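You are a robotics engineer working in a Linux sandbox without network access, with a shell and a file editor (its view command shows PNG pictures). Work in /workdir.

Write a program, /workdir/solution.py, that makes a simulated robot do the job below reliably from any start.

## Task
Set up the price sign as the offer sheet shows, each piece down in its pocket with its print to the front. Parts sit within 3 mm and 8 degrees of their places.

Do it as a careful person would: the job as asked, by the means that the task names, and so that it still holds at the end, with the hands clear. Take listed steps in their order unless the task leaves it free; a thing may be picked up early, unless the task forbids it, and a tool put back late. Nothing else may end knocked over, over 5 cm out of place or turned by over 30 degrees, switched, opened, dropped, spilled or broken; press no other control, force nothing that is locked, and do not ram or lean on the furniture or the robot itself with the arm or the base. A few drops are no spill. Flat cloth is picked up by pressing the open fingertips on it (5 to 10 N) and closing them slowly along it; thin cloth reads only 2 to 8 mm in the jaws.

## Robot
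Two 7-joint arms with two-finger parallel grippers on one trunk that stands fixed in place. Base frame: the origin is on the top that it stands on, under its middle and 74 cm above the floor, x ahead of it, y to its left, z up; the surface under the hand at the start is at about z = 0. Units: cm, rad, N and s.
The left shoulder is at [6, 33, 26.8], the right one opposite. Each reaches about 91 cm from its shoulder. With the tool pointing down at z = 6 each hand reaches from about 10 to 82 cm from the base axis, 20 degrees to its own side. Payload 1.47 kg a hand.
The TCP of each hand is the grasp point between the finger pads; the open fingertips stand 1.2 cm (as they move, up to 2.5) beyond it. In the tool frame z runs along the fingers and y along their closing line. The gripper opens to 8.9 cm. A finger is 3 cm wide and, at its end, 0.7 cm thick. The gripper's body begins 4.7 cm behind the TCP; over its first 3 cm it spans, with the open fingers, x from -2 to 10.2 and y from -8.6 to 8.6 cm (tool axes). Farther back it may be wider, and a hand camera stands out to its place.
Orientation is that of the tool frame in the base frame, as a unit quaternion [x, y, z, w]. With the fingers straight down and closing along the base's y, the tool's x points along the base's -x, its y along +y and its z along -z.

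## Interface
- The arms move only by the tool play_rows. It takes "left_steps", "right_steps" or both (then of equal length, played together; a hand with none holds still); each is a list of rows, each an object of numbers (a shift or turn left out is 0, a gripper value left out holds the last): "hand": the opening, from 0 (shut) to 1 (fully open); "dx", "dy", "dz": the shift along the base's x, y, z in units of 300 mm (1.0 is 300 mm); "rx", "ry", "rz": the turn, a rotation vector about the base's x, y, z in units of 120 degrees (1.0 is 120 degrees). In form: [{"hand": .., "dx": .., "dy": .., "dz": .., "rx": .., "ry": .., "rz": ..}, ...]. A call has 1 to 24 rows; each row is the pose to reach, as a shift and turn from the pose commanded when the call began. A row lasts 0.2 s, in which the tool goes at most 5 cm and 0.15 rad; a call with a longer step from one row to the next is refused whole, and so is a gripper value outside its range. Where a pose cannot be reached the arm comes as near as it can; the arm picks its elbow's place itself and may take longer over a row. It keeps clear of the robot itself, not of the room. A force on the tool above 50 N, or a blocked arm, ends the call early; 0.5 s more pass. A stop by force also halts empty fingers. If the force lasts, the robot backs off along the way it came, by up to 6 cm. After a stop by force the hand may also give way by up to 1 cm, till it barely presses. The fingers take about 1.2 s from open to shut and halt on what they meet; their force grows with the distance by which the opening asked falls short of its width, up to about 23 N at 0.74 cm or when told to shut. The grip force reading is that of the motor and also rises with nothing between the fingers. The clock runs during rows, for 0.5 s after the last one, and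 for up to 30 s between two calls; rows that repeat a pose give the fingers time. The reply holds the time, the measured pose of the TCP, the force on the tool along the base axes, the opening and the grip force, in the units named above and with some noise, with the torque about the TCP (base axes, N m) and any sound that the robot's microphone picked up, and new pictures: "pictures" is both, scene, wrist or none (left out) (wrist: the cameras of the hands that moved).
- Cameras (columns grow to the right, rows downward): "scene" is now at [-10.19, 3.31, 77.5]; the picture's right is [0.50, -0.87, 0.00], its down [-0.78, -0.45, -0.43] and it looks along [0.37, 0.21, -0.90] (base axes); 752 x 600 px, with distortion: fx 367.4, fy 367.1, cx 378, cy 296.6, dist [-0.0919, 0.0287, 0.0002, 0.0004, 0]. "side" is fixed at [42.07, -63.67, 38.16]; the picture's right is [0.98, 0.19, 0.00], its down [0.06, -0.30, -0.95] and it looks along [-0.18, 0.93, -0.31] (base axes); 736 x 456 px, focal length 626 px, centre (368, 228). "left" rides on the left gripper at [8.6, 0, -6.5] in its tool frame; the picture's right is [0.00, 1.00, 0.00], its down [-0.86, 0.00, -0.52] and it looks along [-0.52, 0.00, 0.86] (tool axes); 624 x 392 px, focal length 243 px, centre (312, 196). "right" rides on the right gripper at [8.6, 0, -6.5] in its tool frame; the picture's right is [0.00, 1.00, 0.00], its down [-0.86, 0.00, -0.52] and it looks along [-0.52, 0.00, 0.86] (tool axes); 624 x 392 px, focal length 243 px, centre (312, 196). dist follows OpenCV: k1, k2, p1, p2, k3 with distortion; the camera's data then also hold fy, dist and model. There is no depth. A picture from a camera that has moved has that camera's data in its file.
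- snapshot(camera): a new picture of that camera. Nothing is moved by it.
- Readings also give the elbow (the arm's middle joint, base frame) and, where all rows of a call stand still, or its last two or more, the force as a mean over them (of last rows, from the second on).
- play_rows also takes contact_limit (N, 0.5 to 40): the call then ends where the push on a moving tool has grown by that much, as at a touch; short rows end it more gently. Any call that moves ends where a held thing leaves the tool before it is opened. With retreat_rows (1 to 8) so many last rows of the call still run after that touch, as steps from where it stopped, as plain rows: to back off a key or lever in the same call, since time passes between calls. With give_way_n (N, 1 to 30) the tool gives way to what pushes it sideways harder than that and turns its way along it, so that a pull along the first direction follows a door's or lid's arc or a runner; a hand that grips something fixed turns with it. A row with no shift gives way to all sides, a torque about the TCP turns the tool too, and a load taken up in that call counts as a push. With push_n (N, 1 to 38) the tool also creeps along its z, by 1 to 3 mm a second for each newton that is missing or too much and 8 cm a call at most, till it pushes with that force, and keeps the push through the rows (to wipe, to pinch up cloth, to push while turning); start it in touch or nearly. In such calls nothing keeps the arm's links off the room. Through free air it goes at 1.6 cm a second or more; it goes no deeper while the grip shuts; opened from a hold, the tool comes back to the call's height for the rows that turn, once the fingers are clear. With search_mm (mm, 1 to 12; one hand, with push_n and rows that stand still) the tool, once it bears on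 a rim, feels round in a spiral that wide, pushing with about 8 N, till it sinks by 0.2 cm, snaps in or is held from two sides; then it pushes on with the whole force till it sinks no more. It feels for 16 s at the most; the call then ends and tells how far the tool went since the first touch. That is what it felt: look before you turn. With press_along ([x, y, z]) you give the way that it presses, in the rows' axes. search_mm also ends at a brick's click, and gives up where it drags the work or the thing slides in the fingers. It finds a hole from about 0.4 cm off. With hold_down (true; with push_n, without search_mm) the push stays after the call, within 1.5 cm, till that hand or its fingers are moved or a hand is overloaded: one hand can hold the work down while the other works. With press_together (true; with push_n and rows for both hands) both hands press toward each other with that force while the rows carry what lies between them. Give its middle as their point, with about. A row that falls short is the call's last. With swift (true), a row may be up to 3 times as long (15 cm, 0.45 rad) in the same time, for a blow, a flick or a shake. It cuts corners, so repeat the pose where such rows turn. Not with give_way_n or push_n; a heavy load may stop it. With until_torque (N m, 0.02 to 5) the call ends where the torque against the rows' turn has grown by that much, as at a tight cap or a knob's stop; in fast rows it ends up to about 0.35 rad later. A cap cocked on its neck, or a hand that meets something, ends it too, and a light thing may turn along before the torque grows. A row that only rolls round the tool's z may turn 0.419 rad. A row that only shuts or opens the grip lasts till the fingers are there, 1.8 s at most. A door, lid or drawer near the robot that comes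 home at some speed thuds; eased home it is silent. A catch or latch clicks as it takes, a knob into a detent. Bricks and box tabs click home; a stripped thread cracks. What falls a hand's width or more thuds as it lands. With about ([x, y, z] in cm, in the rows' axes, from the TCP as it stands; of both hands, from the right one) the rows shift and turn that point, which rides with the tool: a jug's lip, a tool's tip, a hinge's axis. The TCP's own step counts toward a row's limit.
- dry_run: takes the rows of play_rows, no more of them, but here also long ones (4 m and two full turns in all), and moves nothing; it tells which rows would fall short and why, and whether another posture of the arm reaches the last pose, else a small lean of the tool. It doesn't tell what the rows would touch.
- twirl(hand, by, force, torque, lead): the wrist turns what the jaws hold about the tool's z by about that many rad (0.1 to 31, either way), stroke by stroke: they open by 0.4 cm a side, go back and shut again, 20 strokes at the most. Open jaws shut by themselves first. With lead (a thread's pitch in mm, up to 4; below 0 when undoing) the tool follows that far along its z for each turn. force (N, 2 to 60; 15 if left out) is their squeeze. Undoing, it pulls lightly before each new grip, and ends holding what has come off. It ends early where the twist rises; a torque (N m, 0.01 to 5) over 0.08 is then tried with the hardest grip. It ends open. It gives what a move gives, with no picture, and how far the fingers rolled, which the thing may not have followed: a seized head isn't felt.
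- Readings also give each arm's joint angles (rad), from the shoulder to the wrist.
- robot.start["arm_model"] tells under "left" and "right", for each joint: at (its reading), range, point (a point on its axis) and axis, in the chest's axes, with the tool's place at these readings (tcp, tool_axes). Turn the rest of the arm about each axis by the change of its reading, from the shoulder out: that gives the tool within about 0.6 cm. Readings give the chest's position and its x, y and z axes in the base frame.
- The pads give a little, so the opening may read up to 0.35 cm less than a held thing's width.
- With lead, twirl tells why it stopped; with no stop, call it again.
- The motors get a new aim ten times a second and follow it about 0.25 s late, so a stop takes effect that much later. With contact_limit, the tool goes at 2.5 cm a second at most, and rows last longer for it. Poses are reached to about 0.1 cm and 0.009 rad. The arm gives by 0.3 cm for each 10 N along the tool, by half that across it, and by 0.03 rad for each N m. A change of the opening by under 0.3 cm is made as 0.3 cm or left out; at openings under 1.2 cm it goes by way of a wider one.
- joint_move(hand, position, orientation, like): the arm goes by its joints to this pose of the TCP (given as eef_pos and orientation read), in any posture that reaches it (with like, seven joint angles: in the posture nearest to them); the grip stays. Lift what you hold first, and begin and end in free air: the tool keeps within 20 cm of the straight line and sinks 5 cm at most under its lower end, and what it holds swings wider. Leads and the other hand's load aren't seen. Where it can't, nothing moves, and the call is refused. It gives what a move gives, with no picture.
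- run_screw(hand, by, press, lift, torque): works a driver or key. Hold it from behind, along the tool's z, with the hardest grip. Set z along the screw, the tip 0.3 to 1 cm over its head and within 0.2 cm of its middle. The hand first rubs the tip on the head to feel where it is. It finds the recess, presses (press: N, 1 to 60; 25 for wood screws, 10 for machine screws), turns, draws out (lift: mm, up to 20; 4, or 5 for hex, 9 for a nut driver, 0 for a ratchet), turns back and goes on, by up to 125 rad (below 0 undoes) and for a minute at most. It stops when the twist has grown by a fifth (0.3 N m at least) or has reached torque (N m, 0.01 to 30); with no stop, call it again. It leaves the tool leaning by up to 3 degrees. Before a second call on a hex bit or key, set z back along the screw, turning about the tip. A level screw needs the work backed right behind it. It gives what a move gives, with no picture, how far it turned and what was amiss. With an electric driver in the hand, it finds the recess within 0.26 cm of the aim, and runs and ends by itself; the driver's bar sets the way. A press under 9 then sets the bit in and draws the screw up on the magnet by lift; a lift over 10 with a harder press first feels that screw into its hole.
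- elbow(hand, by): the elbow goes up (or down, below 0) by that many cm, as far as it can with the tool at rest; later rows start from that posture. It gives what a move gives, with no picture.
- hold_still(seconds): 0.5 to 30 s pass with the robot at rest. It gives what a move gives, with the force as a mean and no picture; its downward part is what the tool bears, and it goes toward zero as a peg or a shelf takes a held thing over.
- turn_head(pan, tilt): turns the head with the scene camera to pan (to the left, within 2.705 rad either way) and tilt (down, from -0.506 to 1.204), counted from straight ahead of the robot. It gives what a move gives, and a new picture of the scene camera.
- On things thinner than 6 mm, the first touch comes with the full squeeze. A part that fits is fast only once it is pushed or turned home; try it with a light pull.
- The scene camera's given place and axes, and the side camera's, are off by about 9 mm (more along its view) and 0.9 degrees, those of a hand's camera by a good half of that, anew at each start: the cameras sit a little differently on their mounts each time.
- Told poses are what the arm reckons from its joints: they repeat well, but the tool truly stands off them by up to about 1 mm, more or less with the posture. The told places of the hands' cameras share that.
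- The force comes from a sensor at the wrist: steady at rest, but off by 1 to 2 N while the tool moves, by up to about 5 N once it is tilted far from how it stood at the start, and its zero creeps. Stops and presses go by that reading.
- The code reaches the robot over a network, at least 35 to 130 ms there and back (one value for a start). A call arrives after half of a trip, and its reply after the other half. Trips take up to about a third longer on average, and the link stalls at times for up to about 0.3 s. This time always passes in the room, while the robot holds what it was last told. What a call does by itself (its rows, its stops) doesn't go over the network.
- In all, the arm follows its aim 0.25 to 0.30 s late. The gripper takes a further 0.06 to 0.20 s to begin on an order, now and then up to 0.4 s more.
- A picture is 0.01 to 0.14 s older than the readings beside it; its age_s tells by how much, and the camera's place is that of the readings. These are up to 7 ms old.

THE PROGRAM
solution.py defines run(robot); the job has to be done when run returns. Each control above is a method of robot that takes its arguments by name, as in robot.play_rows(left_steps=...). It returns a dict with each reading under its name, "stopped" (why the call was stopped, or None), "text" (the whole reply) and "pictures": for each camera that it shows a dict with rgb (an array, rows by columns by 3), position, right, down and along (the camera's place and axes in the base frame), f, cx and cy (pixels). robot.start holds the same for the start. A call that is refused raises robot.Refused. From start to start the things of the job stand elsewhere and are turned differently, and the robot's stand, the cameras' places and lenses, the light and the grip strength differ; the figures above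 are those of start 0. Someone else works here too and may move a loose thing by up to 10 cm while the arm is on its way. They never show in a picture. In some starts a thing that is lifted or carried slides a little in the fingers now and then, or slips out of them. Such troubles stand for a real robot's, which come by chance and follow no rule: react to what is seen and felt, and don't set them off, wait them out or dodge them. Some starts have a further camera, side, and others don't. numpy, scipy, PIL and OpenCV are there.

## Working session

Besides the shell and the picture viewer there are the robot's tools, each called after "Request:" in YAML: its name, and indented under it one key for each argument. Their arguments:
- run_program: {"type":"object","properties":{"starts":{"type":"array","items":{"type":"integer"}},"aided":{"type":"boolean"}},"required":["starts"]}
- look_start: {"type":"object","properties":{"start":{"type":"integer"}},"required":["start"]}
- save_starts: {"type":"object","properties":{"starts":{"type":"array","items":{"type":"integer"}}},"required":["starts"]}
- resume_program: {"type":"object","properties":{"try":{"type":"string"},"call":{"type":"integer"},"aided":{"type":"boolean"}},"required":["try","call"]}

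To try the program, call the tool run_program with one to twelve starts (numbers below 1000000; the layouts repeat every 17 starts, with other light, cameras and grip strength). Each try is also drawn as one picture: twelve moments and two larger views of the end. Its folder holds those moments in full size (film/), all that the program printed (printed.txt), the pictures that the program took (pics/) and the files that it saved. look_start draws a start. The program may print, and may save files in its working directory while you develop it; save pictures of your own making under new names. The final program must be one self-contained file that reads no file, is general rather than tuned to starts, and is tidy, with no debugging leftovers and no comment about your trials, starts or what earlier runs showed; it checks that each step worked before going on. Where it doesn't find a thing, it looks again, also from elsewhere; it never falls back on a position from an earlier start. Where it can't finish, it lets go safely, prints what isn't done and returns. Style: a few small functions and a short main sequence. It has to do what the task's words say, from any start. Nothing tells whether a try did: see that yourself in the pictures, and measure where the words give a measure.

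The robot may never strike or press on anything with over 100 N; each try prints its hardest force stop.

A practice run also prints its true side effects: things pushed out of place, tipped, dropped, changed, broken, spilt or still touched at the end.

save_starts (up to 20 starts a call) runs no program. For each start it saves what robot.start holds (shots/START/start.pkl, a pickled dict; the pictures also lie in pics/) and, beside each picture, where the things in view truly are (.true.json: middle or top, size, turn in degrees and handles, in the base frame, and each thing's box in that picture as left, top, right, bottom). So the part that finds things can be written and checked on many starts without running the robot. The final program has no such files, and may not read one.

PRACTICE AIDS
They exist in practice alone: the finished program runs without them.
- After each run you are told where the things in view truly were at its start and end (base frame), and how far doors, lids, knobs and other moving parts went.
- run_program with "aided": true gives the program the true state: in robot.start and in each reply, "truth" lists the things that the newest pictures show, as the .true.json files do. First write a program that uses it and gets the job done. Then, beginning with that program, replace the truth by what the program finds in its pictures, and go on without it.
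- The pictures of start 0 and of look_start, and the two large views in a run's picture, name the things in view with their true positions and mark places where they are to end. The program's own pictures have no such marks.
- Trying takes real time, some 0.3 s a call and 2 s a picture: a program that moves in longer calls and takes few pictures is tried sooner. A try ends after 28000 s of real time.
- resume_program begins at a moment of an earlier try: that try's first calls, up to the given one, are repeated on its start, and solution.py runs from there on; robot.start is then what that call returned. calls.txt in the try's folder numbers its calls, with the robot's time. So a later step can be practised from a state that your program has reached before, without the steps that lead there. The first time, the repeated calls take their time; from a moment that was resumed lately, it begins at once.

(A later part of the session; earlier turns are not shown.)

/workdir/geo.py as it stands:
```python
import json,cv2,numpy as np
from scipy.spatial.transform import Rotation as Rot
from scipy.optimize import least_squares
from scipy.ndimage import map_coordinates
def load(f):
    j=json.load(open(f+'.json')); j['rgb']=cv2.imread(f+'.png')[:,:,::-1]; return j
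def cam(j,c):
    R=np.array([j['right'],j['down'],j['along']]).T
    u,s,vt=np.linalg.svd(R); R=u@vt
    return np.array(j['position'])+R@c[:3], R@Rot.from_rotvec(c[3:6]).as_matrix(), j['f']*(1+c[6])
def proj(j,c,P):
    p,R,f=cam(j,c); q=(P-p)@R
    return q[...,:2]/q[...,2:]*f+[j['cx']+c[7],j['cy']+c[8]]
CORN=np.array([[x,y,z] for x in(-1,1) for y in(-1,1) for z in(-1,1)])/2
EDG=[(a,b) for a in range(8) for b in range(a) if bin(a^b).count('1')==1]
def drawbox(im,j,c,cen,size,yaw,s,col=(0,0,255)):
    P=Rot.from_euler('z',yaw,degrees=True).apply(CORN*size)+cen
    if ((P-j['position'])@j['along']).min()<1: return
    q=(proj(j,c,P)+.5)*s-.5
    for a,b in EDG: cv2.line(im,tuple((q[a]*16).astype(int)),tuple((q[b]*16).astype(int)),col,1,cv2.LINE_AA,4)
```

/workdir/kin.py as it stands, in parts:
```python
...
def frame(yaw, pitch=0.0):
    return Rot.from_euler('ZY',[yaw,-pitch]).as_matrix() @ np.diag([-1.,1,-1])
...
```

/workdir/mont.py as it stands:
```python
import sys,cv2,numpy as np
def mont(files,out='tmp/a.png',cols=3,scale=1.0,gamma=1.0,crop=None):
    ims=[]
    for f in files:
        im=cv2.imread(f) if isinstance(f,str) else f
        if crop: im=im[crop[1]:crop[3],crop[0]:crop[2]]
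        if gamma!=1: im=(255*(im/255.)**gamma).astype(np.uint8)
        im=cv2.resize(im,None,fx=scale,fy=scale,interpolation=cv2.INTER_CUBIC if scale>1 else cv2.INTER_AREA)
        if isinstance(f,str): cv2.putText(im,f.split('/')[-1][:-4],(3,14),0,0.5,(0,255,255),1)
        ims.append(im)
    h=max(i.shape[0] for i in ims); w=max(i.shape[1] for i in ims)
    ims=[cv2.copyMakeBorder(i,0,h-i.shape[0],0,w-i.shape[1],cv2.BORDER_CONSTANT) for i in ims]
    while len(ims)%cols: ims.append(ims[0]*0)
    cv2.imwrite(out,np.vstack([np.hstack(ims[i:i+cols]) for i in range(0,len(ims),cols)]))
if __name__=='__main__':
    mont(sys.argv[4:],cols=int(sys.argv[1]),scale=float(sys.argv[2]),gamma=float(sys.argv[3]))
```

View /workdir/tmp/a.png

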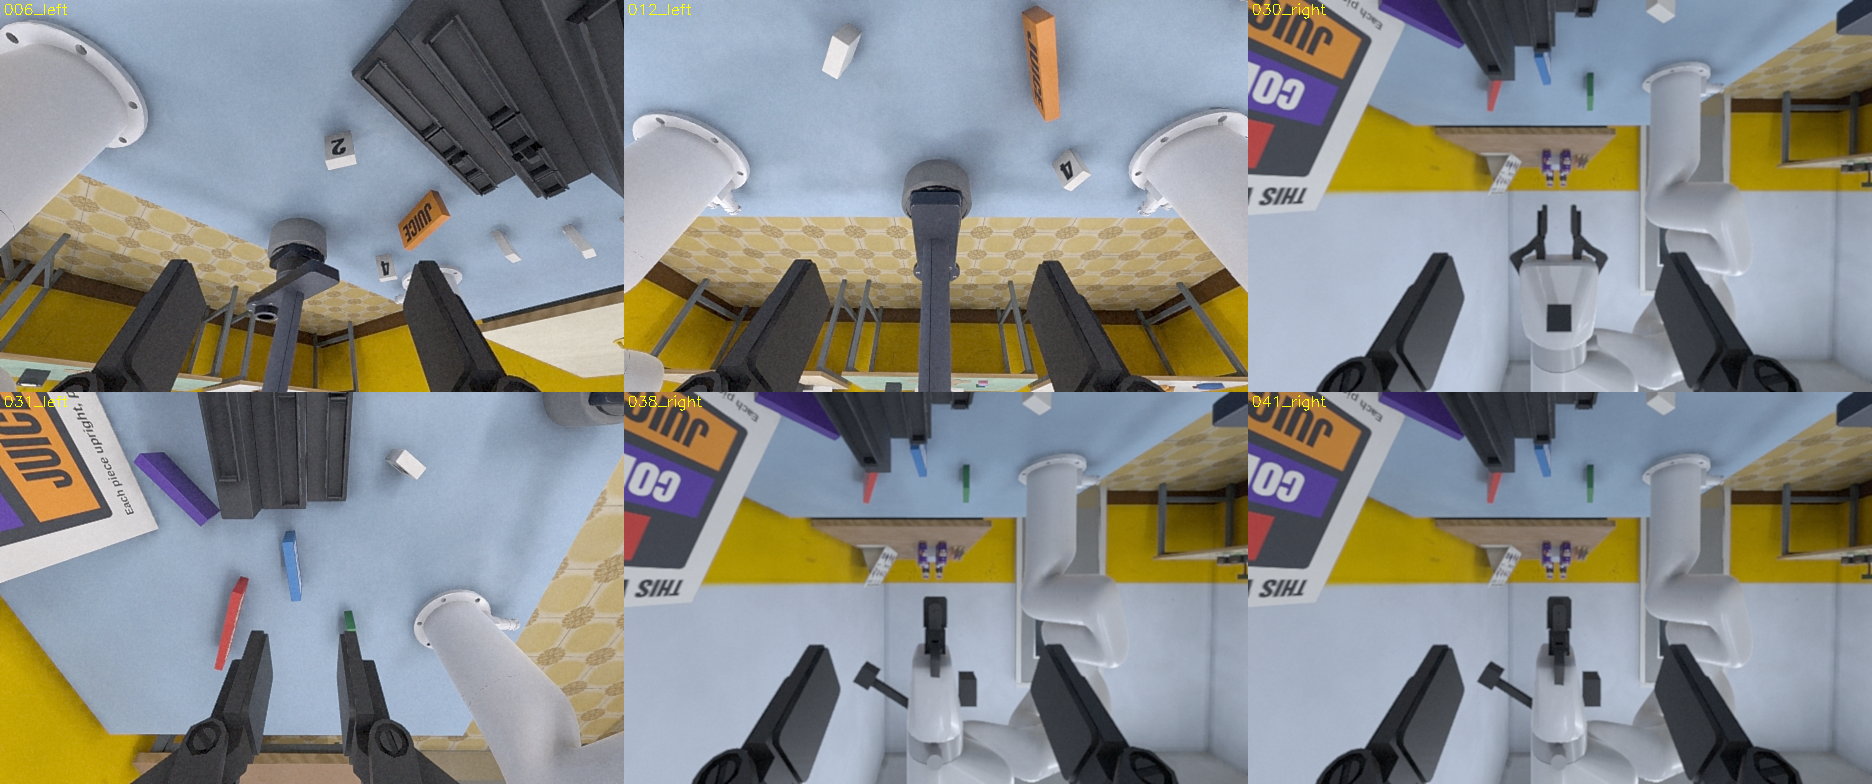

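View /workdir/runs/004_start7/film.png

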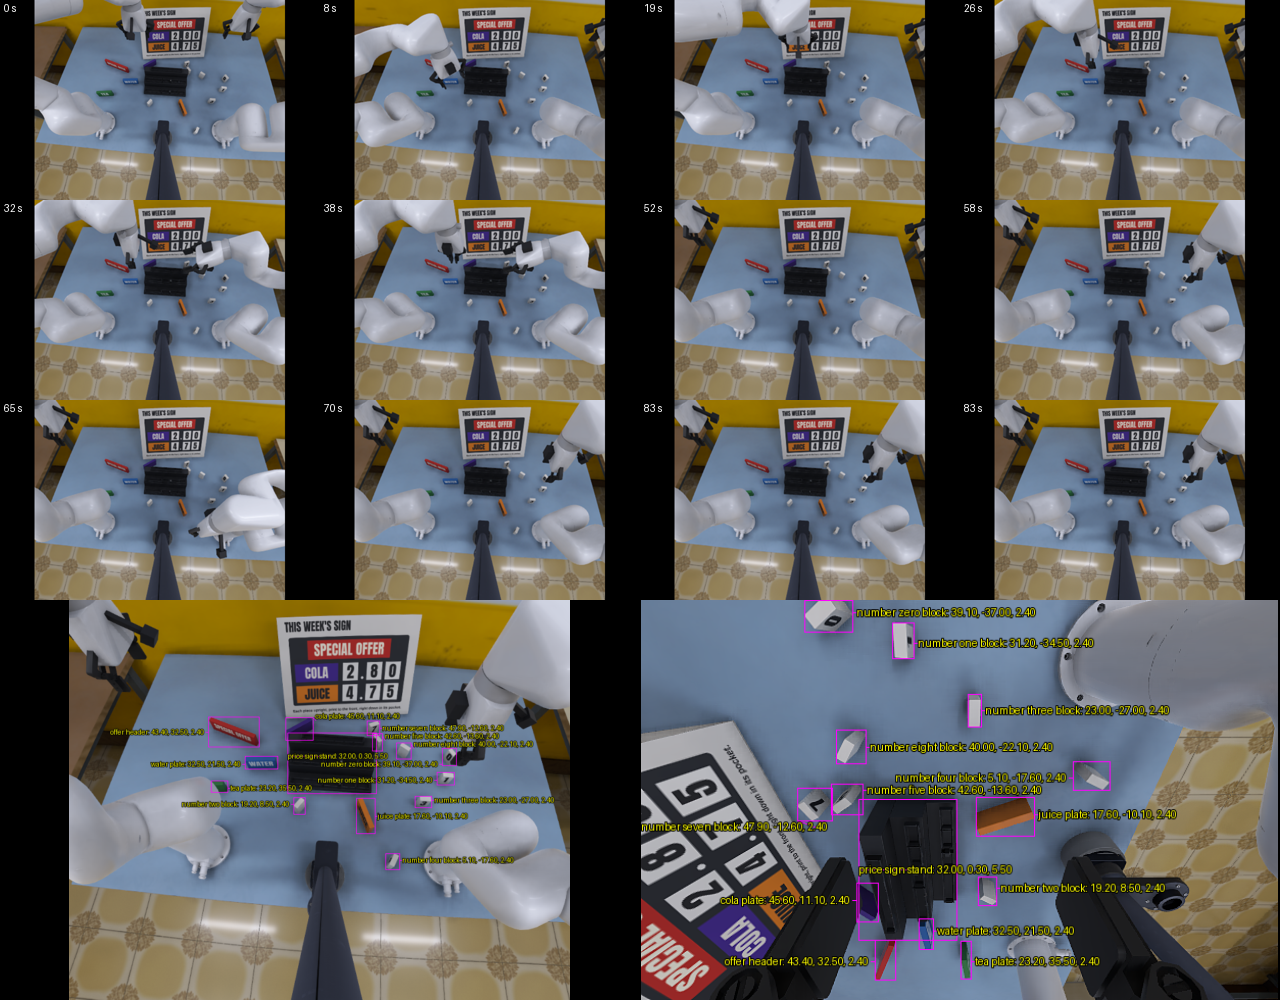

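```bash
cd /workdir; cat > t5.py <<'EOF'
from geo import *
from kin import frame
from mont import mont
def box(im,j,c,R,size,s,off,col=(0,0,255),cc=np.zeros(9)):
    P=(CORN*size)@R.T+c
    q=(proj(j,cc,P)-off+.5)*s-.5
    for a,b in EDG: cv2.line(im,tuple((q[a]*16).astype(int)),tuple((q[b]*16).astype(int)),col,1,cv2.LINE_AA,4)
def crop(j,b,s): return cv2.resize((255*(j['rgb'][b[1]:b[3],b[0]:b[2],::-1]/255)**.7).astype(np.uint8),None,fx=s,fy=s,interpolation=cv2.INTER_CUBIC)
ims=[]
d='runs/004_start7/pics/'
for f,yaw in (('030_right',90),('038_right',180)):
    j=load(d+f); b=(215,195,395,392); s=4.5; im=crop(j,b,s); R=frame(np.radians(yaw)); p=np.array([30,15,28.])
    for a in range(-10,11):
        for z in range(-18,4):
            q=(proj(j,np.zeros(9),p+np.array([a,0,-z]))-b[:2]+.5)*s-.5
            cv2.circle(im,tuple(q.astype(int)),2 if a%5 and z%5 else 3,(0,0,255) if a==0 or z==0 else (0,200,0) if a%5 and z%5 else (255,0,0),-1)
    ims.append(im)
mont(ims,cols=2)
a=cv2.imread('tmp/a.png'); ims=[]
I=np.eye(3)
POST=[([0,0,4.5],I,[10,10,9]),([-2.5,0,11],I,[23,6,3]),([-6.5,0,42],Rot.from_euler('y',-.25).as_matrix(),[4,4,64])]
for f,b,s in (('shots/0/pics/000_side',(0,0,330,380),1.3),(d+'006_left',(200,190,400,392),2.45),(d+'012_left',(210,140,410,392),1.96)):
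    j=load(f); im=crop(j,b,s)
    for c,R,sz in POST: box(im,j,np.array(c),R,sz,s,b[:2],cc=np.r_[.47,-.26,.27,.0077,-.0096,0,0,-1,-.2] if 'left' in f else np.zeros(9))
    ims.append(im)
mont(ims,cols=3); b=cv2.imread('tmp/a.png'); w=max(a.shape[1],b.shape[1])
cv2.imwrite('tmp/a.png',np.vstack([cv2.copyMakeBorder(i,0,0,0,w-i.shape[1],0) for i in(a,b)]))
EOF
python3 t5.py
```

```text
(no output)
```

View /workdir/tmp/a.png

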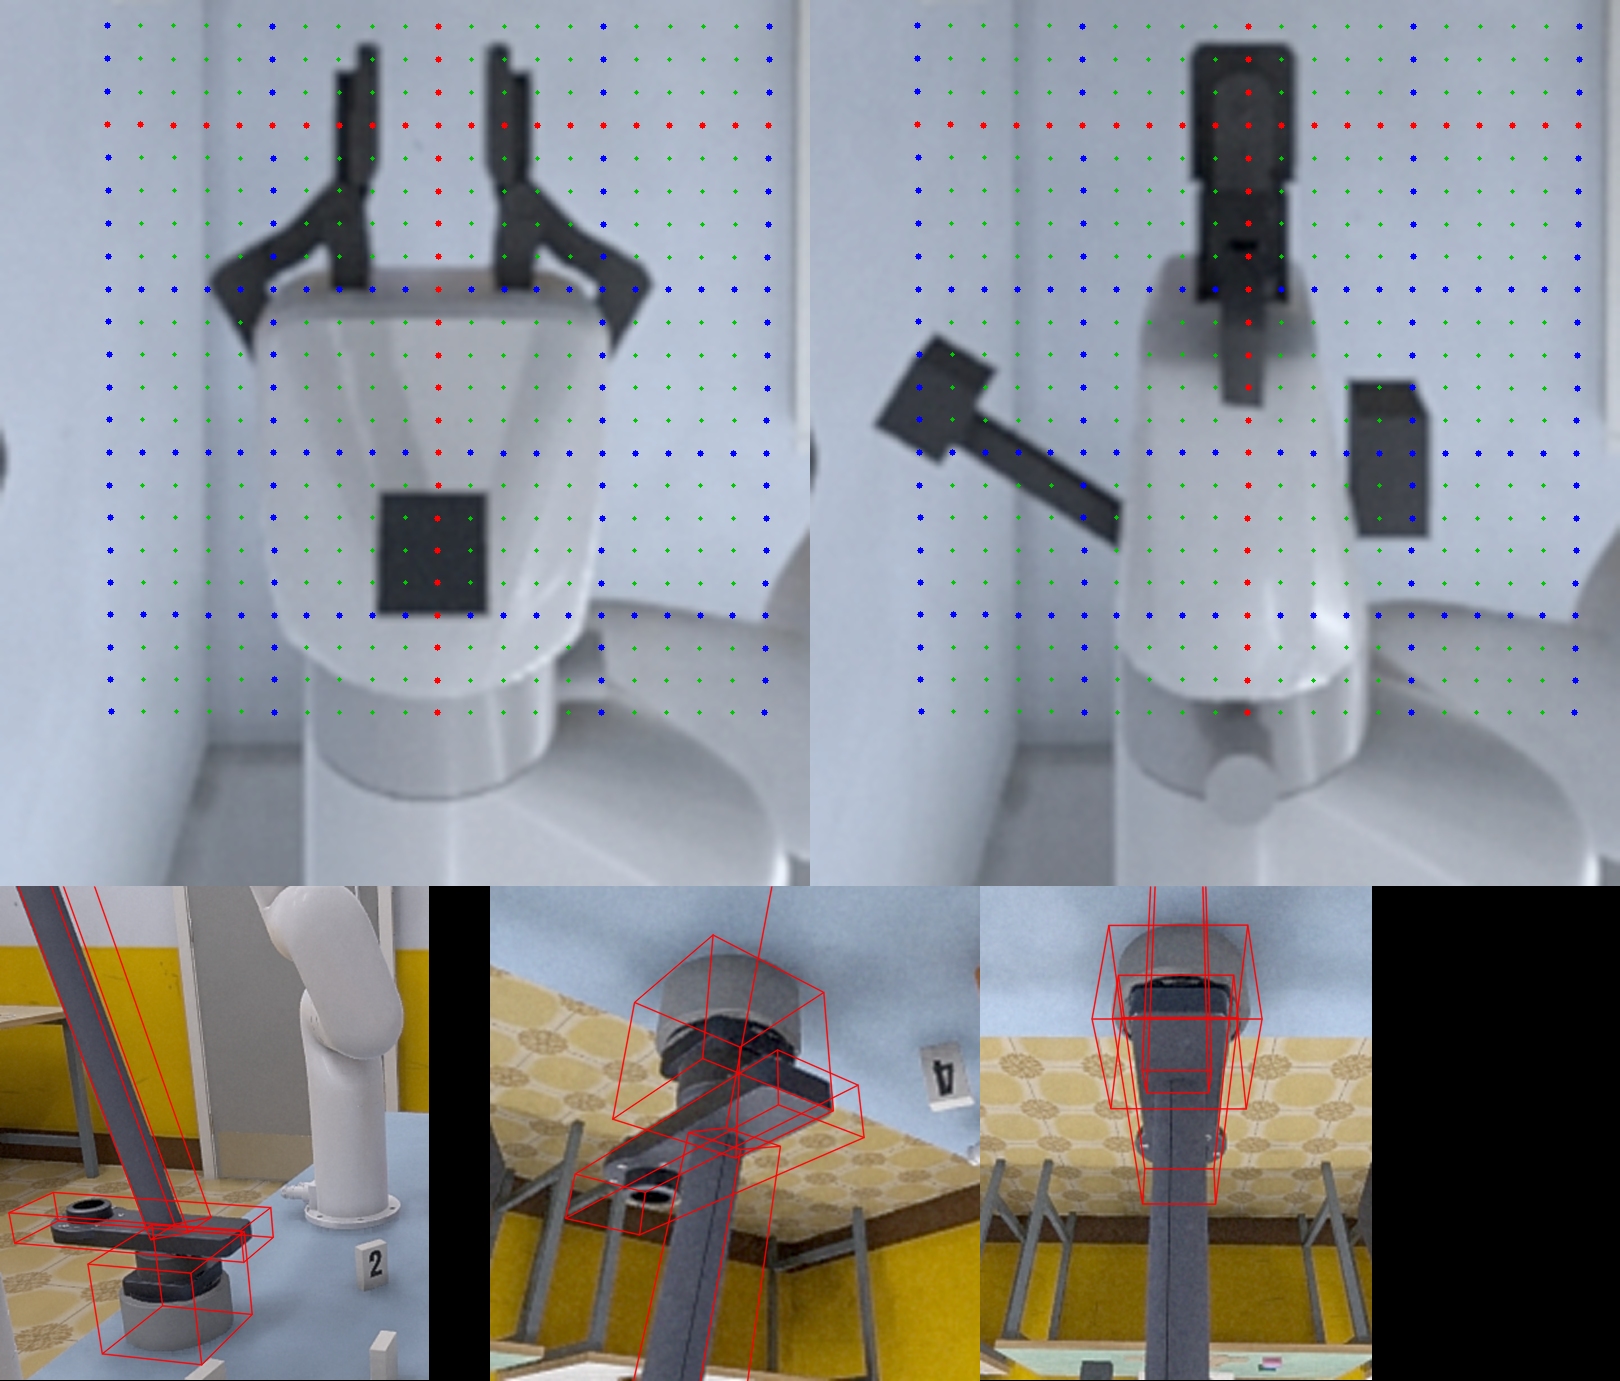

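```bash
cd /workdir; df -h . | tail -1
mkdir -p src; cat > src/a_geometry.py <<'EOF'
"""Set up the price sign as the offer sheet shows. Lengths are in cm, in the base frame."""
import itertools
from dataclasses import dataclass, field, replace

import cv2
import numpy as np
from scipy.optimize import linear_sum_assignment
from scipy.spatial.transform import Rotation

X, Y, Z = np.eye(3)
CORNERS = np.array(list(itertools.product((-.5, .5), repeat=3)))

# Pieces, stand and sheet share their axes: x to the reader's right, y away from the reader, z up.
THICK, HIGH = 1.4, 4.8
HEADER, PLATE, DIGIT = 17.0, 9.0, 3.2
TIERS = [((0, -4.1, .75), (25, 5, 1.5)), ((0, .9, 2.85), (25, 5, 5.7)), ((0, 5, 4.95), (25, 3.2, 9.9))]
RIMS = [((0, -5, 2.05), (24.2, 2.2, 1.1)), ((0, 0, 6.25), (24.2, 2.2, 1.1)), ((0, 5, 10.45), (18.2, 2.2, 1.1))]
ROW = [(-7.05, PLATE), (.3, DIGIT), (5.6, DIGIT), (9.8, DIGIT)]
POCKETS = [((x, y, z + HIGH / 2), length) for y, z in ((-5, 1.5), (0, 5.7)) for x, length in ROW]
POCKETS += [((0, 5, 9.9 + HIGH / 2), HEADER)]
TIP = 2.45  # how far the fingertips stand beyond the TCP when they are nearly shut


class Trouble(Exception):
    """A step did not work."""


def turn(rotvec):
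    return cv2.Rodrigues(np.asarray(rotvec, float))[0]


def rotvec(matrix):
    return Rotation.from_matrix(matrix).as_rotvec()


@dataclass(eq=False)
class Box:
    """A pose with a size; without a size it is just a pose."""
    p: np.ndarray
    R: np.ndarray = field(default_factory=lambda: np.eye(3))
    size: np.ndarray = (0, 0, 0)

    def __post_init__(self):
        self.p, self.size = np.array(self.p, float), np.array(self.size, float)

    def __matmul__(self, other):
        return replace(other, p=self.out(other.p), R=self.R @ other.R)

    def out(self, points):
        return points @ self.R.T + self.p

    def into(self, points):
        return (points - self.p) @ self.R

    def inverse(self):
        return Box(-self.p @ self.R, self.R.T)

    def shifted(self, by):
        return replace(self, p=self.p + by)

    def corners(self):
        return self.out(CORNERS * self.size)

    def surface(self, step=1.0):
        axes = [np.linspace(-.5, .5, int(np.ceil(s / step)) + 1) for s in self.size]
        grid = np.stack(np.meshgrid(*axes), -1).reshape(-1, 3)
        return self.out(grid[abs(grid).max(1) > .499] * self.size)


def clearance(points, boxes):
    """The least distance from the points to the boxes, negative inside."""
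    low, high = points.min(0), points.max(0)
    least = 10.0
    for box in boxes:
        reach = abs(box.R) @ box.size / 2 + least
        if (box.p + reach > low).all() and (box.p - reach < high).all():
            d = abs(box.into(points)) - box.size / 2
            least = min(least, (np.linalg.norm(d.clip(0), axis=1) + d.max(1).clip(None, 0)).min())
    return least


TABLE = Box((30, 0, -10), size=(300, 300, 20))
POST = [Box((0, 0, 4.8), turn(Z * a), (9.2, 3.8, 9.6)) for a in np.arange(4) * np.pi / 4]
POST += [Box((-2, 0, 10.8), size=(19.5, 5.2, 2.8)), Box((-8, 0, 44), turn(Y * -.25), (4, 4, 68))]
EOF
cat > src/b_arm.py <<'EOF'


def tool_axes(heading, lean=0.0):
    """Fingers down, the hand camera looking along heading, the fingers leant that way by lean."""
    return turn(Z * heading) @ turn(Y * -lean) @ np.diag([-1., 1, -1])


def finger_boxes(opening):
    boxes = []
    for side in (-1, 1):
        pad = side * opening / 2
        boxes += [Box((0, pad + side * .35, 2.0), size=(3.0, .7, .9)),
                  Box((0, pad + side * .7, -.2), size=(3.1, 1.4, 3.7)),
                  Box((0, pad + side * 2.9, -3.9), turn(X * side * -.68), (2.6, 4.8, 1.4))]
    return boxes


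HAND_BOXES = [Box((0, 0, -6.3), size=(5, 11.4, 3.2)), Box((0, 0, -11.5), size=(7, 10.6, 7.2)),
              Box((-4.2, 0, -10.2), size=(2.4, 2.8, 4.4)), Box((9.4, 0, -8.4), size=(3.4, 3.2, 3.8)),
              Box((6, 0, -10.5), turn(Y * -.6), (5.4, 1.4, 1.4))]
HAND_POINTS = np.vstack([box.surface(1.3) for box in HAND_BOXES])


def hand_points(opening):
    return np.vstack([box.surface(.8) for box in finger_boxes(opening)] + [HAND_POINTS])


class Arm:
    """One arm: its kinematics, its last readings and its moves."""

    def __init__(self, robot, name):
        self.robot, self.name, self.reading = robot, name, robot.start
        model = robot.start["arm_model"][name]
        chest = Box(robot.start["chest position"], np.array(robot.start["chest axes"]).T)
        self.at, self.points = np.array(model["at"]), chest.out(np.array(model["point"]))
        self.axes = np.array(model["axis"]) @ chest.R.T
        self.low, self.high = np.array(model["range"]).T + [[.06], [-.06]]
        self.home = chest @ Box(model["tcp"], turn(rotvec(np.array(model["tool_axes"]).T)))
        self.base = self.points[0] * (1, 1, 0)
        self.column = [Box(self.base + Z * 16, turn(Z * a), (11, 4.6, 32)) for a in np.arange(4) * np.pi / 4]
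        self.column += [Box(self.base + (-2, 0, 1), size=(17, 12.6, 2))]

    def read(self, key):
        return np.array(self.reading[f"{self.name}_{key}"], float)

    @property
    def pose(self):
        return Box(self.read("eef_pos"), Rotation.from_quat(self.read("orientation")).as_matrix())

    def forward(self, q):
        """The tool's pose, and a point and the axis of each joint."""
        R, t, points, axes = np.eye(3), np.zeros(3), [], []
        for point, axis, angle in zip(self.points, self.axes, q - self.at):
            points.append(R @ point + t)
            axes.append(R @ axis)
            R = R @ turn(axis * angle)
            t = points[-1] - R @ point
        return Box(R @ self.home.p + t, R @ self.home.R), np.array(points), np.array(axes)

    def solve(self, goal, q, free_wrist=False):
        """The joint angles near q that reach the goal, or None."""
        for step in range(30):
            tool, points, axes = self.forward(q)
            error = np.r_[goal.p - tool.p, 20 * cv2.Rodrigues(goal.R @ tool.R.T)[0].ravel()]
            if np.linalg.norm(error) < .03:
                return q
            J = np.vstack([np.cross(axes, tool.p - points).T, 20 * axes.T])
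            for _ in range(2):
                d = J.T @ np.linalg.solve(J @ J.T + .3 * np.eye(6), error)
                J = J * ~((q <= self.low) & (d < 0) | (q >= self.high) & (d > 0))
            q = q + d / max(1, abs(d).max() / .4)
            if free_wrist and step < 8:
                q[6] = (q[6] + np.pi) % (2 * np.pi) - np.pi
            q = q.clip(self.low, self.high)
        return None

    def postures(self, goal):
        """Joint angles that reach the goal, the plainest first."""
        away = goal.out(Z * -20) - self.base
        for swivel, wrist in ((0, 0), (.6, 0), (-.6, 0), (0, 1.5), (0, -1.5), (0, 2.8), (0, -2.8)):
            q = np.array([np.arctan2(away[1], away[0]) * self.axes[0, 2] - swivel, -.2, swivel,
                          2.3, wrist, np.cos(wrist), 0])
            tool, _, axes = self.forward(q)
            q[6] = np.arctan2(np.cross(tool.R[:, 0], goal.R[:, 0]) @ axes[6], tool.R[:, 0] @ goal.R[:, 0])
            q = self.solve(goal, q, free_wrist=True)
            if q is not None:
                yield q

    def skeleton(self, q):
        """Points along the links, from the shoulder to the flange, and the tool's pose."""
        tool, points, axes = self.forward(q)
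        forearm = points[4] + axes[4] * ((points[3] - points[4]) @ axes[4])
        joints = [points[1], points[2], points[3], forearm, points[4], tool.out(Z * -24.7), tool.out(Z * -17)]
        counts = (6, 1, 2, 7, 2, 2)
        return np.vstack([np.linspace(a, b, n + 1)[1:] for a, b, n in zip(joints, joints[1:], counts)]), tool

    def link_room(self, q, boxes):
        """How far the links stay from the boxes, and the wrist from the arm's own column."""
        links, _ = self.skeleton(q)
        return min(clearance(links[1:-4], boxes) - 6.5, clearance(links[-4:], boxes) - 4.6,
                   clearance(links[-5:], self.column) - 4.6, np.linalg.norm(links[-5:] - self.points[1], axis=1).min() - 13)

    def call(self, control, **arguments):
        self.reading = getattr(self.robot, control)(**arguments)
        return self.reading

    def rows(self, goals, speed):
        """Rows through the goals, at most speed cm apart."""
        here, rows, last = self.pose, [], self.pose
        for goal in goals:
            spin = rotvec(goal.R @ last.R.T)
            n = int(np.ceil(max(np.linalg.norm(goal.p - last.p) / speed, np.linalg.norm(spin) / .13, 1)))
            for share in np.arange(1, n + 1) / n:
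                shift = (last.p + (goal.p - last.p) * share - here.p) / 30
                angle = rotvec(turn(spin * share) @ last.R @ here.R.T) / np.radians(120)
                rows.append(dict(zip(("dx", "dy", "dz", "rx", "ry", "rz"), map(float, (*shift, *angle)))))
            last = goal
        return rows

    def reaches(self, *goals):
        reply = self.robot.dry_run(**{f"{self.name}_steps": self.rows(goals, 3)[:24]})
        return "fall short" not in reply["text"]

    def line(self, goal, speed=3.0, **options):
        """Move straight to the goal; returns why the move was stopped, or None."""
        rows = self.rows([goal], speed)
        return self.call("play_rows", **{f"{self.name}_steps": rows}, **options)["stopped"]

    def swing(self, goal, q):
        """Move by the joints; returns why the move was stopped, or None."""
        return self.call("joint_move", hand=self.name, position=goal.p.tolist(), like=q.tolist(),
                         orientation=Rotation.from_matrix(goal.R).as_quat().tolist())["stopped"]

    def grip(self, opening):
        self.call("play_rows", **{f"{self.name}_steps": [{"hand": float(np.clip(opening / 8.89, 0, 1))}]})
        return float(self.read("grip_width"))
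EOF
cat > src/z_aided.py <<'EOF'

import pickle
LOG=[]
def snap(arm,tag):
    arm.call("hold_still",seconds=.5)
    r=arm.robot.snapshot(camera=arm.name)
    pic=dict(r['pictures'][arm.name]); pic['rgb']=cv2.imencode('.png',pic['rgb'][:,:,::-1])[1]
    LOG.append(dict(tag=tag,arm=arm.name,pic=pic,tool=(arm.pose.p,arm.pose.R),w=float(arm.read('grip_width')),q=arm.read('joint angles'),truth=r['truth'],t=arm.reading['t']))
    for t in r['truth']: TRUTH[t['name']]=t
TRUTH={}
def tbox(n):
    t=TRUTH[n]; return Box(t['centre'],turn(Z*np.radians(t['yaw'])),t['size'])
ORDER=['juice plate','number four block','number seven block','number five block','cola plate','number two block','number eight block','number zero block','offer header']
SURVEY=[((24,14,30),180,-20),((40,14,32),-40,-30),((52,28,33),-80,-35),((38,48,30),20,-30),((18,56,30),150,-25)]
def run(robot):
    try: run_(robot)
    finally: pickle.dump(dict(log=LOG,start={k:v for k,v in robot.start.items() if k!='pictures'}),open('log.pkl','wb'))
def run_(robot):
    for t in robot.start['truth']: TRUTH[t['name']]=t
    arms=[Arm(robot,n) for n in('left','right')]
    def go(a,goal,obst=()):
        for q in a.postures(goal):
            if a.link_room(q,obst)<0: continue
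            try:
                s=a.swing(goal,q)
                if s: print('stopped',s)
                return True
            except robot.Refused as e: print('refused',a.name,goal.p,q.round(2))
    def park(a):
        s=np.sign(a.base[1]); go(a,Box((28,s*52,34),tool_axes(s*2.6)))
    for a in arms: a.line(a.pose.shifted(Z*max(0,33-a.pose.p[2])))
    park(arms[1])
    for a in arms:
        s=np.sign(a.base[1])
        for p,h,l in SURVEY:
            if go(a,Box(np.array(p)*(1,s,1),tool_axes(np.radians(h*s),np.radians(l)))): snap(a,'survey')
        park(a)
    for name,(pp,length) in zip(ORDER,POCKETS):
      for attempt in range(2):
        stand=tbox('price sign stand'); stand.p[2]=0; sheet=tbox('offer sheet'); sheet.p[2]=0
        fixed=[TABLE,*POST,*arms[0].column,*arms[1].column,*[stand@Box(p,size=s) for p,s in TIERS+RIMS],sheet@Box((0,-2.9,13.25),turn(X*-.468),(42,.4,29.7))]
        obst=fixed+[tbox(n) for n in TRUTH if n!=name and TRUTH[n]['size'][2]<10]
        piece=tbox(name); goal=stand@Box(pp,size=piece.size)
        if TRUTH[name]['tilt']>5: print('NOT UPRIGHT',TRUTH[name]); break
        cands=[]
        for w in(3.4,2.6):
          H=hand_points(w); H2=hand_points(2.2)
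          for flip in(0,np.pi):
            for lean in np.radians(np.arange(-60,61,10)):
                for off in {0,*([-length/4,length/4,-length/2+1.6,length/2-1.6] if length>4 else [])}:
                    R=tool_axes(flip,lean); g=Box(np.array([off,0,.2])-R[:,2]*TIP,R)
                    c1=min(clearance((piece@g).shifted(Z*h).out(H),obst) for h in(0,1.5,3,5,8,12))
                    c2=min(clearance((goal@g).shifted(Z*h).out(H2),obst) for h in(0,2,4))
                    if min(c1,c2)>.15: cands.append((abs(lean)*2+abs(off)*.1+(3.4-w)*.3+2*max(0,.9-c1)+2*max(0,.7-c2),g,w,lean,off,c1,c2))
        cands.sort(key=lambda c:c[0]); plans=[]
        for c in cands:
            if len(plans)>8 and c[0]>sorted(p[0] for p in plans)[3]: break
            g=c[1]
            for a in arms:
                def best(pose,up):
                    for k,q in enumerate(a.postures(pose)):
                        q2=a.solve(pose.shifted(Z*up),q)
                        if q2 is None: continue
                        room=min(a.link_room(x,obst) for x in(q,q2))
                        if room>0: return q2,.15*max(0,4-room)+.2*(abs(q[2])+abs(q[4])*.5)+max(0,abs(q[6])-2.6)+2*max(0,q[3]-2.9)
                if np.linalg.norm((piece.p-a.base)[:2])>80: continue
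                b1=best(piece@g,13); b2=b1 and best(goal@g,6)
                if b2: plans.append((c[0]+b1[1]+b2[1]+np.linalg.norm(piece.p-a.base)*.005,a,c,b1[0],b2[0]))
        plans.sort(key=lambda p:p[0])
        for cost,a,c,q1,q2 in plans[:12]:
            g=c[1]
            for o in arms:
                if o is not a and abs(o.pose.p[1])<50: park(o)
            if a.pose.p[2]<22: a.line(a.pose.shifted(Z*(22-a.pose.p[2])))
            try: a.swing((piece@g).shifted(Z*13),q1)
            except robot.Refused: print('  refused',a.name,np.round(c[2:],2),q1.round(2)); continue
            if a.reaches(piece@g): break
            print('  no descent',a.name,np.round(c[2:],2),q1.round(2))
        else: print('NO PLAN',name,len(cands),len(plans)); break
        print(name,a.name,'cost %.2f'%cost,'w,lean,off,c1,c2',np.round(c[2:],2),q1.round(2),q2.round(2),'t',a.reading['t'])
        a.grip(c[2]); a.line((piece@g).shifted(Z*4.5)); snap(a,'hover '+name)
        if np.linalg.norm(tbox(name).p-piece.p)>.3: print('MOVED',piece.p,TRUTH[name]); a.line((piece@g).shifted(Z*13)); continue
        s=a.line(piece@g,1.0,contact_limit=6)
        w=a.grip(0); 
        if s or abs(w-1.3)>.25: print('  grasp',s,w,a.read('finger_force'))
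        s=a.line((piece@g).shifted(Z*13))
        if s: print('LIFT',s,a.reading['text'][:300]); snap(a,'lost'); print(TRUTH[name]); a.grip(4); continue
        try: s=a.swing((goal@g).shifted(Z*max(6,18-(goal@g).p[2])),q2)
        except robot.Refused: print('CARRY refused'); a.line(piece@g); a.grip(3); a.line((piece@g).shifted(Z*13)); break
        if s: print('CARRY',s,a.pose.p,a.reading['t']); a.call('hold_still',seconds=1); robot.snapshot(camera='scene'); snap(a,'lost'); print(TRUTH[name]); a.grip(4); continue
        s=a.line((goal@g).shifted(Z*2.5)); snap(a,'held '+name)
        held=tbox(name); d=(a.pose@g.inverse()).into(held.p); print('   in hand',d.round(2),TRUTH[name]['yaw'],TRUTH[name]['tilt'],'w',a.read('grip_width'),'F',a.read('force'),s or '')
        if abs(d).max()>3: a.grip(4); continue
        s=a.line(a.pose.shifted(goal.p+Z*2.5-held.p))
        s=a.line(a.pose.shifted(Z*-2.4),.25,contact_limit=8); f=a.read('force')
        a.grip(2.4); a.line(a.pose.shifted(Z*5)); snap(a,'placed '+name)
        print('   placed',s,f,stand.into(tbox(name).p).round(2),TRUTH[name]['yaw'],TRUTH[name]['tilt'],'aim',pp)
        a.line(a.pose.shifted(Z*4))
        break
    a=arms[0]; park(arms[1]); a.line(a.pose.shifted(Z*max(0,24-a.pose.p[2]))); a.grip(8.9)
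    if go(a,Box(stand.p+(-10,0,21),tool_axes(0,.1))): snap(a,'final')
    park(a)
EOF
cat src/a_geometry.py src/b_arm.py src/z_aided.py > solution.py
```

```text
/dev/vda        252G  1.5G   80G   2% /
```

Request:
run_program:
  starts: [0]
  aided: true

```text
start 0: the program ran to its end; ended at 93 s after 42 calls; force stops 0; side effects: none; picture: runs/005_start0/film.png
truly, at the start (base frame, cm): offer header middle [18.6, 42.0, 2.4], turned 94.0 degrees; cola plate middle [47.3, 23.1, 2.4], turned 102.0 degrees; number two block middle [15.6, 12.3, 2.4], turned 52.0 degrees; number eight block middle [29.9, -9.4, 2.4], turned 95.0 degrees; number zero block middle [44.9, 12.5, 2.4], turned 98.0 degrees; juice plate middle [46.1, 41.6, 2.4], turned 105.0 degrees; number four block middle [52.5, 9.0, 2.4], turned 150.0 degrees; number seven block middle [32.0, 3.6, 2.4], turned 71.0 degrees; number five block middle [10.9, -14.0, 2.4], turned -97.0 degrees; water plate middle [32.5, 41.5, 2.4], turned -85.0 degrees; tea plate middle [23.2, 55.5, 2.4], turned -83.0 degrees; price sign stand middle [32.0, 20.3, 5.5], turned -90.0 degrees; number three block middle [23.0, -7.0, 2.4], turned -90.0 degrees; number one block middle [31.2, -14.5, 2.4], turned -93.0 degrees; offer sheet middle [67.8, 25.7, 13.3], turned -84.0 degrees
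truly, at the end (base frame, cm): offer header middle [18.6, 42.0, 2.4], turned 94.0 degrees; cola plate middle [47.3, 23.1, 2.4], turned 102.0 degrees; number two block middle [15.6, 12.3, 2.4], turned 52.0 degrees; number eight block middle [29.9, -9.4, 2.4], turned 95.0 degrees; number zero block middle [44.9, 12.5, 2.4], turned 98.0 degrees; juice plate middle [46.1, 41.6, 2.4], turned 105.0 degrees; number four block middle [52.5, 9.0, 2.4], turned 150.0 degrees; number seven block middle [32.0, 3.6, 2.4], turned 71.0 degrees; number five block middle [10.9, -14.0, 2.4], turned -97.0 degrees; tea plate middle [23.2, 55.5, 2.4], turned -83.0 degrees; water plate middle [32.5, 41.5, 2.4], turned -85.0 degrees; price sign stand middle [32.0, 20.3, 5.5], turned -90.0 degrees
NO PLAN juice plate 186 0
NO PLAN number four block 24 0
NO PLAN number seven block 20 0
NO PLAN number five block 24 0
NO PLAN cola plate 178 0
NO PLAN number two block 26 0
NO PLAN number eight block 34 0
NO PLAN number zero block 4 0
NO PLAN offer header 214 0
```

```bash
cd /workdir; python3 - <<'EOF'
s=open('src/b_arm.py').read()
s=s.replace("        links, _ = self.skeleton(q)\n","        links, _ = self.skeleton(q)\n        boxes = [box for box in boxes if box not in self.column]\n")
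open('src/b_arm.py','w').write(s)
EOF
cat src/a_geometry.py src/b_arm.py src/z_aided.py > solution.py
```

```text
(no output)
```

Request:
run_program:
  starts: [0]
  aided: true

```text
start 0: the program ran to its end; ended at 342 s after 228 calls; force stops 0; side effects: none; picture: runs/006_start0/film.png
truly, at the start (base frame, cm): offer header middle [18.6, 42.0, 2.4], turned 94.0 degrees; cola plate middle [47.3, 23.1, 2.4], turned 102.0 degrees; number two block middle [15.6, 12.3, 2.4], turned 52.0 degrees; number eight block middle [29.9, -9.4, 2.4], turned 95.0 degrees; number zero block middle [44.9, 12.5, 2.4], turned 98.0 degrees; juice plate middle [46.1, 41.6, 2.4], turned 105.0 degrees; number four block middle [52.5, 9.0, 2.4], turned 150.0 degrees; number seven block middle [32.0, 3.6, 2.4], turned 71.0 degrees; number five block middle [10.9, -14.0, 2.4], turned -97.0 degrees; water plate middle [32.5, 41.5, 2.4], turned -85.0 degrees; tea plate middle [23.2, 55.5, 2.4], turned -83.0 degrees; price sign stand middle [32.0, 20.3, 5.5], turned -90.0 degrees; number three block middle [23.0, -7.0, 2.4], turned -90.0 degrees; number one block middle [31.2, -14.5, 2.4], turned -93.0 degrees; offer sheet middle [67.8, 25.7, 13.3], turned -84.0 degrees
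truly, at the end (base frame, cm): offer header middle [18.6, 42.1, 2.4], turned 94.0 degrees; cola plate middle [32.0, 27.3, 8.2], turned -90.0 degrees; number two block middle [32.0, 20.0, 8.2], turned -90.0 degrees; number eight block middle [32.0, 14.8, 8.2], turned -90.0 degrees; number zero block middle [32.0, 10.6, 8.2], turned -90.0 degrees; juice plate middle [26.9, 27.4, 4.0], turned -90.0 degrees; number four block middle [27.0, 20.0, 4.0], turned -90.0 degrees; number seven block middle [27.0, 14.8, 4.0], turned -90.0 degrees; number five block middle [27.0, 10.6, 4.0], turned -90.0 degrees; tea plate middle [23.2, 55.5, 2.4], turned -83.0 degrees; water plate middle [32.5, 41.5, 2.4], turned -85.0 degrees; price sign stand middle [32.0, 20.3, 5.5], turned -90.0 degrees
7 w,lean,off,c1,c2 [3.4  0.   0.   1.91 0.9 ] [ 0.85 -0.2   0.    2.4   0.    0.94 -1.06] [ 0.72 -0.53  0.    2.84  0.    0.82  2.29] t 121.0
   in hand [ 0.07  0.01 -0.06] -90.0 0 w 1.4 F [ 0.  -0.4 -0.2] 
   placed None [ 0.1 -0.4 -0.1] [ 5.5 -5.   4. ] -90.0 0 aim (5.6, -5, 3.9)
  refused left [3.4 0.  0.  2.6 0.9] [ 1.47  0.06  0.    2.11 -0.    0.97 -0.23]
  refused left [2.6 0.  0.  2.6 0.9] [ 1.47  0.06  0.    2.11 -0.    0.97 -0.23]
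  refused left [3.4 0.  0.  2.6 0.9] [ 1.47  0.06  0.    2.11 -0.    0.97  2.92]
  refused left [ 3.4  -0.17  0.    2.34  0.86] [ 1.48 -0.06 -0.03  2.3   0.06  0.73 -0.28]
number five block right cost 0.87 w,lean,off,c1,c2 [3.4  0.17 0.   2.34 0.86] [ 1.34 -0.81  0.    2.81 -0.02  1.31 -0.1 ] [ 1.15  0.29  0.    1.95 -0.08  1.06 -0.37] t 156.4
   in hand [0.02 0.   0.05] -90.0 0 w 1.4 F [-0.5 -0.3 -0.6] 
   placed None [-0.1 -0.2  0.7] [ 9.7 -5.   4. ] -90.0 0 aim (9.8, -5, 3.9)
cola plate left cost 0.38 w,lean,off,c1,c2 [3.4  0.   0.   1.67 0.9 ] [ 0.23 -0.09  0.    2.29  0.    0.95 -1.13] [ 0.21 -0.67  0.    2.8   0.    1.01  1.78] t 187.6
   in hand [ 0.03 -0.03  0.04] -90.0 0 w 1.4 F [ 0.1 -0.4 -0.3] 
   placed None [-0.7 -1.1  1.5] [-7.   0.   8.2] -90.0 0 aim (-7.05, 0, 8.1)
number two block right cost 0.47 w,lean,off,c1,c2 [3.4 0.  0.  2.6 0.9] [ 1.36  0.03 -0.    2.15  0.    0.96  0.45] [ 1.11  0.46 -0.    1.61  0.    1.08  2.69] t 221.1
   in hand [-0.05  0.01  0.01] -90.0 0 w 1.4 F [0.1 0.  0.2] 
   placed None [0.3 0.3 0.3] [ 0.3 -0.   8.2] -90.0 0 aim (0.3, 0, 8.1)
number eight block right cost 0.32 w,lean,off,c1,c2 [3.4  0.   0.   2.13 0.9 ] [ 0.78 -0.4  -0.    2.58 -0.    0.97  2.26] [ 1.07  0.3  -0.    1.84  0.    1.   -0.5 ] t 247.7
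   in hand [ 0.02  0.01 -0.02] -90.0 0 w 1.4 F [0.2 0.3 0.2] 
   placed None [0.2 0.4 0.7] [ 5.5 -0.   8.2] -90.0 0 aim (5.6, 0, 8.1)
number zero block left cost 3.85 w,lean,off,c1,c2 [ 2.6  -0.52  0.    0.21  0.4 ] [ 0.64  0.27  0.05  1.85 -0.36  1.43  2.53] [ 0.67 -0.54 -0.21  2.83  0.59  0.67 -1.52] t 280.2
   in hand [ 0.1  -0.03 -0.07] -90.0 0 w 1.4 F [-1.4 -0.6  0.6] 
   placed stopped in row 10 (left hand): the force on the tool changed by as much as was asked; the commanded pose now lies on the row's line, as far along as the tool got [-1.9 -0.9  0.7] [ 9.7 -0.   8.2] -90.0 0 aim (9.8, 0, 8.1)
offer header left cost 0.75 w,lean,off,c1,c2 [3.4 0.  0.  2.6 1.5] [-0.15 -0.55 -0.3   2.67  2.96 -1.01  1.33] [ 0.39 -0.44  0.    2.52  0.    1.06  1.96] t 315.3
CARRY refused
```

```bash
cd /workdir; python3 - <<'EOF'
s=open('src/a_geometry.py').read()
s=s.replace("TIERS = [((0, -4.1, .75), (25, 5, 1.5)), ((0, .9, 2.85), (25, 5, 5.7)), ((0, 5, 4.95), (25, 3.2, 9.9))]","TIERS = [((0, -4.1, .8), (25, 5, 1.6)), ((0, .9, 2.9), (25, 5, 5.8)), ((0, 5, 5), (25, 3.2, 10))]")
s=s.replace("2.05), (24.2, 2.2, 1.1)), ((0, 0, 6.25), (24.2, 2.2, 1.1)), ((0, 5, 10.45), (18.2, 2.2, 1.1))","2.1), (24.2, 2.2, 1)), ((0, 0, 6.3), (24.2, 2.2, 1)), ((0, 5, 10.5), (18.2, 2.2, 1))")
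s=s.replace("(5.6, DIGIT), (9.8, DIGIT)","(5.53, DIGIT), (9.72, DIGIT)").replace("((-5, 1.5), (0, 5.7))","((-5, 1.6), (0, 5.8))").replace("9.9 + HIGH","10 + HIGH")
open('src/a_geometry.py','w').write(s)
s=open('src/z_aided.py').read()
s=s.replace("LOG=[]\n","LOG=[]\nOUT=open('out.txt','w')\ndef print(*a): OUT.write(' '.join(map(str,a))+'\\n'); OUT.flush()\n")
s=s.replace("""        try: s=a.swing((goal@g).shifted(Z*max(6,18-(goal@g).p[2])),q2)
""","""        try:
            try: s=a.swing((goal@g).shifted(Z*max(6,18-(goal@g).p[2])),q2)
            except robot.Refused:
                print('   via'); s=a.line(a.pose.shifted(Z*10)); top=(goal@g).shifted(Z*(30-(goal@g).p[2])); q3=a.solve(top,q2); q0=a.read('joint angles')
                for t in(.25,.5,.75,1):
                    q=q0+(q3-q0)*t; s=s or a.swing(a.forward(q)[0],q)
                s=s or a.line((goal@g).shifted(Z*6))
""")
s=s.replace("for cost,a,c,q1,q2 in plans[:12]","for cost,a,c,q1,q2 in plans[:30]").replace("len(plans)>8 and c[0]>sorted(p[0] for p in plans)[3]","len(plans)>20 and c[0]>sorted(p[0] for p in plans)[10]")
open('src/z_aided.py','w').write(s)
EOF
cat src/a_geometry.py src/b_arm.py src/z_aided.py > solution.py; grep -c . runs/006_start0/printed.txt; head -8 runs/006_start0/printed.txt | cut -c1-200; ls runs/006_start0
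```

```text
30
juice plate left cost 1.06 w,lean,off,c1,c2 [3.4 0.  0.  2.6 0.9] [-0.21 -0.14  0.    2.34  0.    0.94  1.62] [ 0.54 -0.88 -0.32  3.01 -0.3   1.01 -1.08] t 60.4
   in hand [0.11 0.02 0.03] -90.0 0 w 1.4 F [ 0.  -0.2 -0.6] 
   placed None [ 0.  -0.7  0.5] [-7.1 -5.1  4. ] -90.0 0 aim (-7.05, -5, 3.9)
number four block right cost 0.46 w,lean,off,c1,c2 [3.4 0.  0.  2.6 0.9] [ 0.73  0.58 -0.    1.38  0.    1.18  1.26] [ 1.19  0.44 -0.    1.76  0.    0.94 -0.38] t 91.5
   in hand [-0.03 -0.03  0.06] -90.0 0 w 1.4 F [-0.4 -0.7 -0.4] 
   placed None [-0.1 -0.4  1.2] [ 0.3 -5.   4. ] -90.0 0 aim (0.3, -5, 3.9)
number seven block left cost 0.37 w,lean,off,c1,c2 [3.4  0.   0.   1.91 0.9 ] [ 0.85 -0.2   0.    2.4   0.    0.94 -1.06] [ 0.72 -0.53  0.    2.84  0.    0.82  2.29] t 121.0
   in hand [ 0.07  0.01 -0.06] -90.0 0 w 1.4 F [ 0.  -0.4 -0.2] 
calls.txt
film
film.png
log.pkl
pics
printed.txt
solution.py
```

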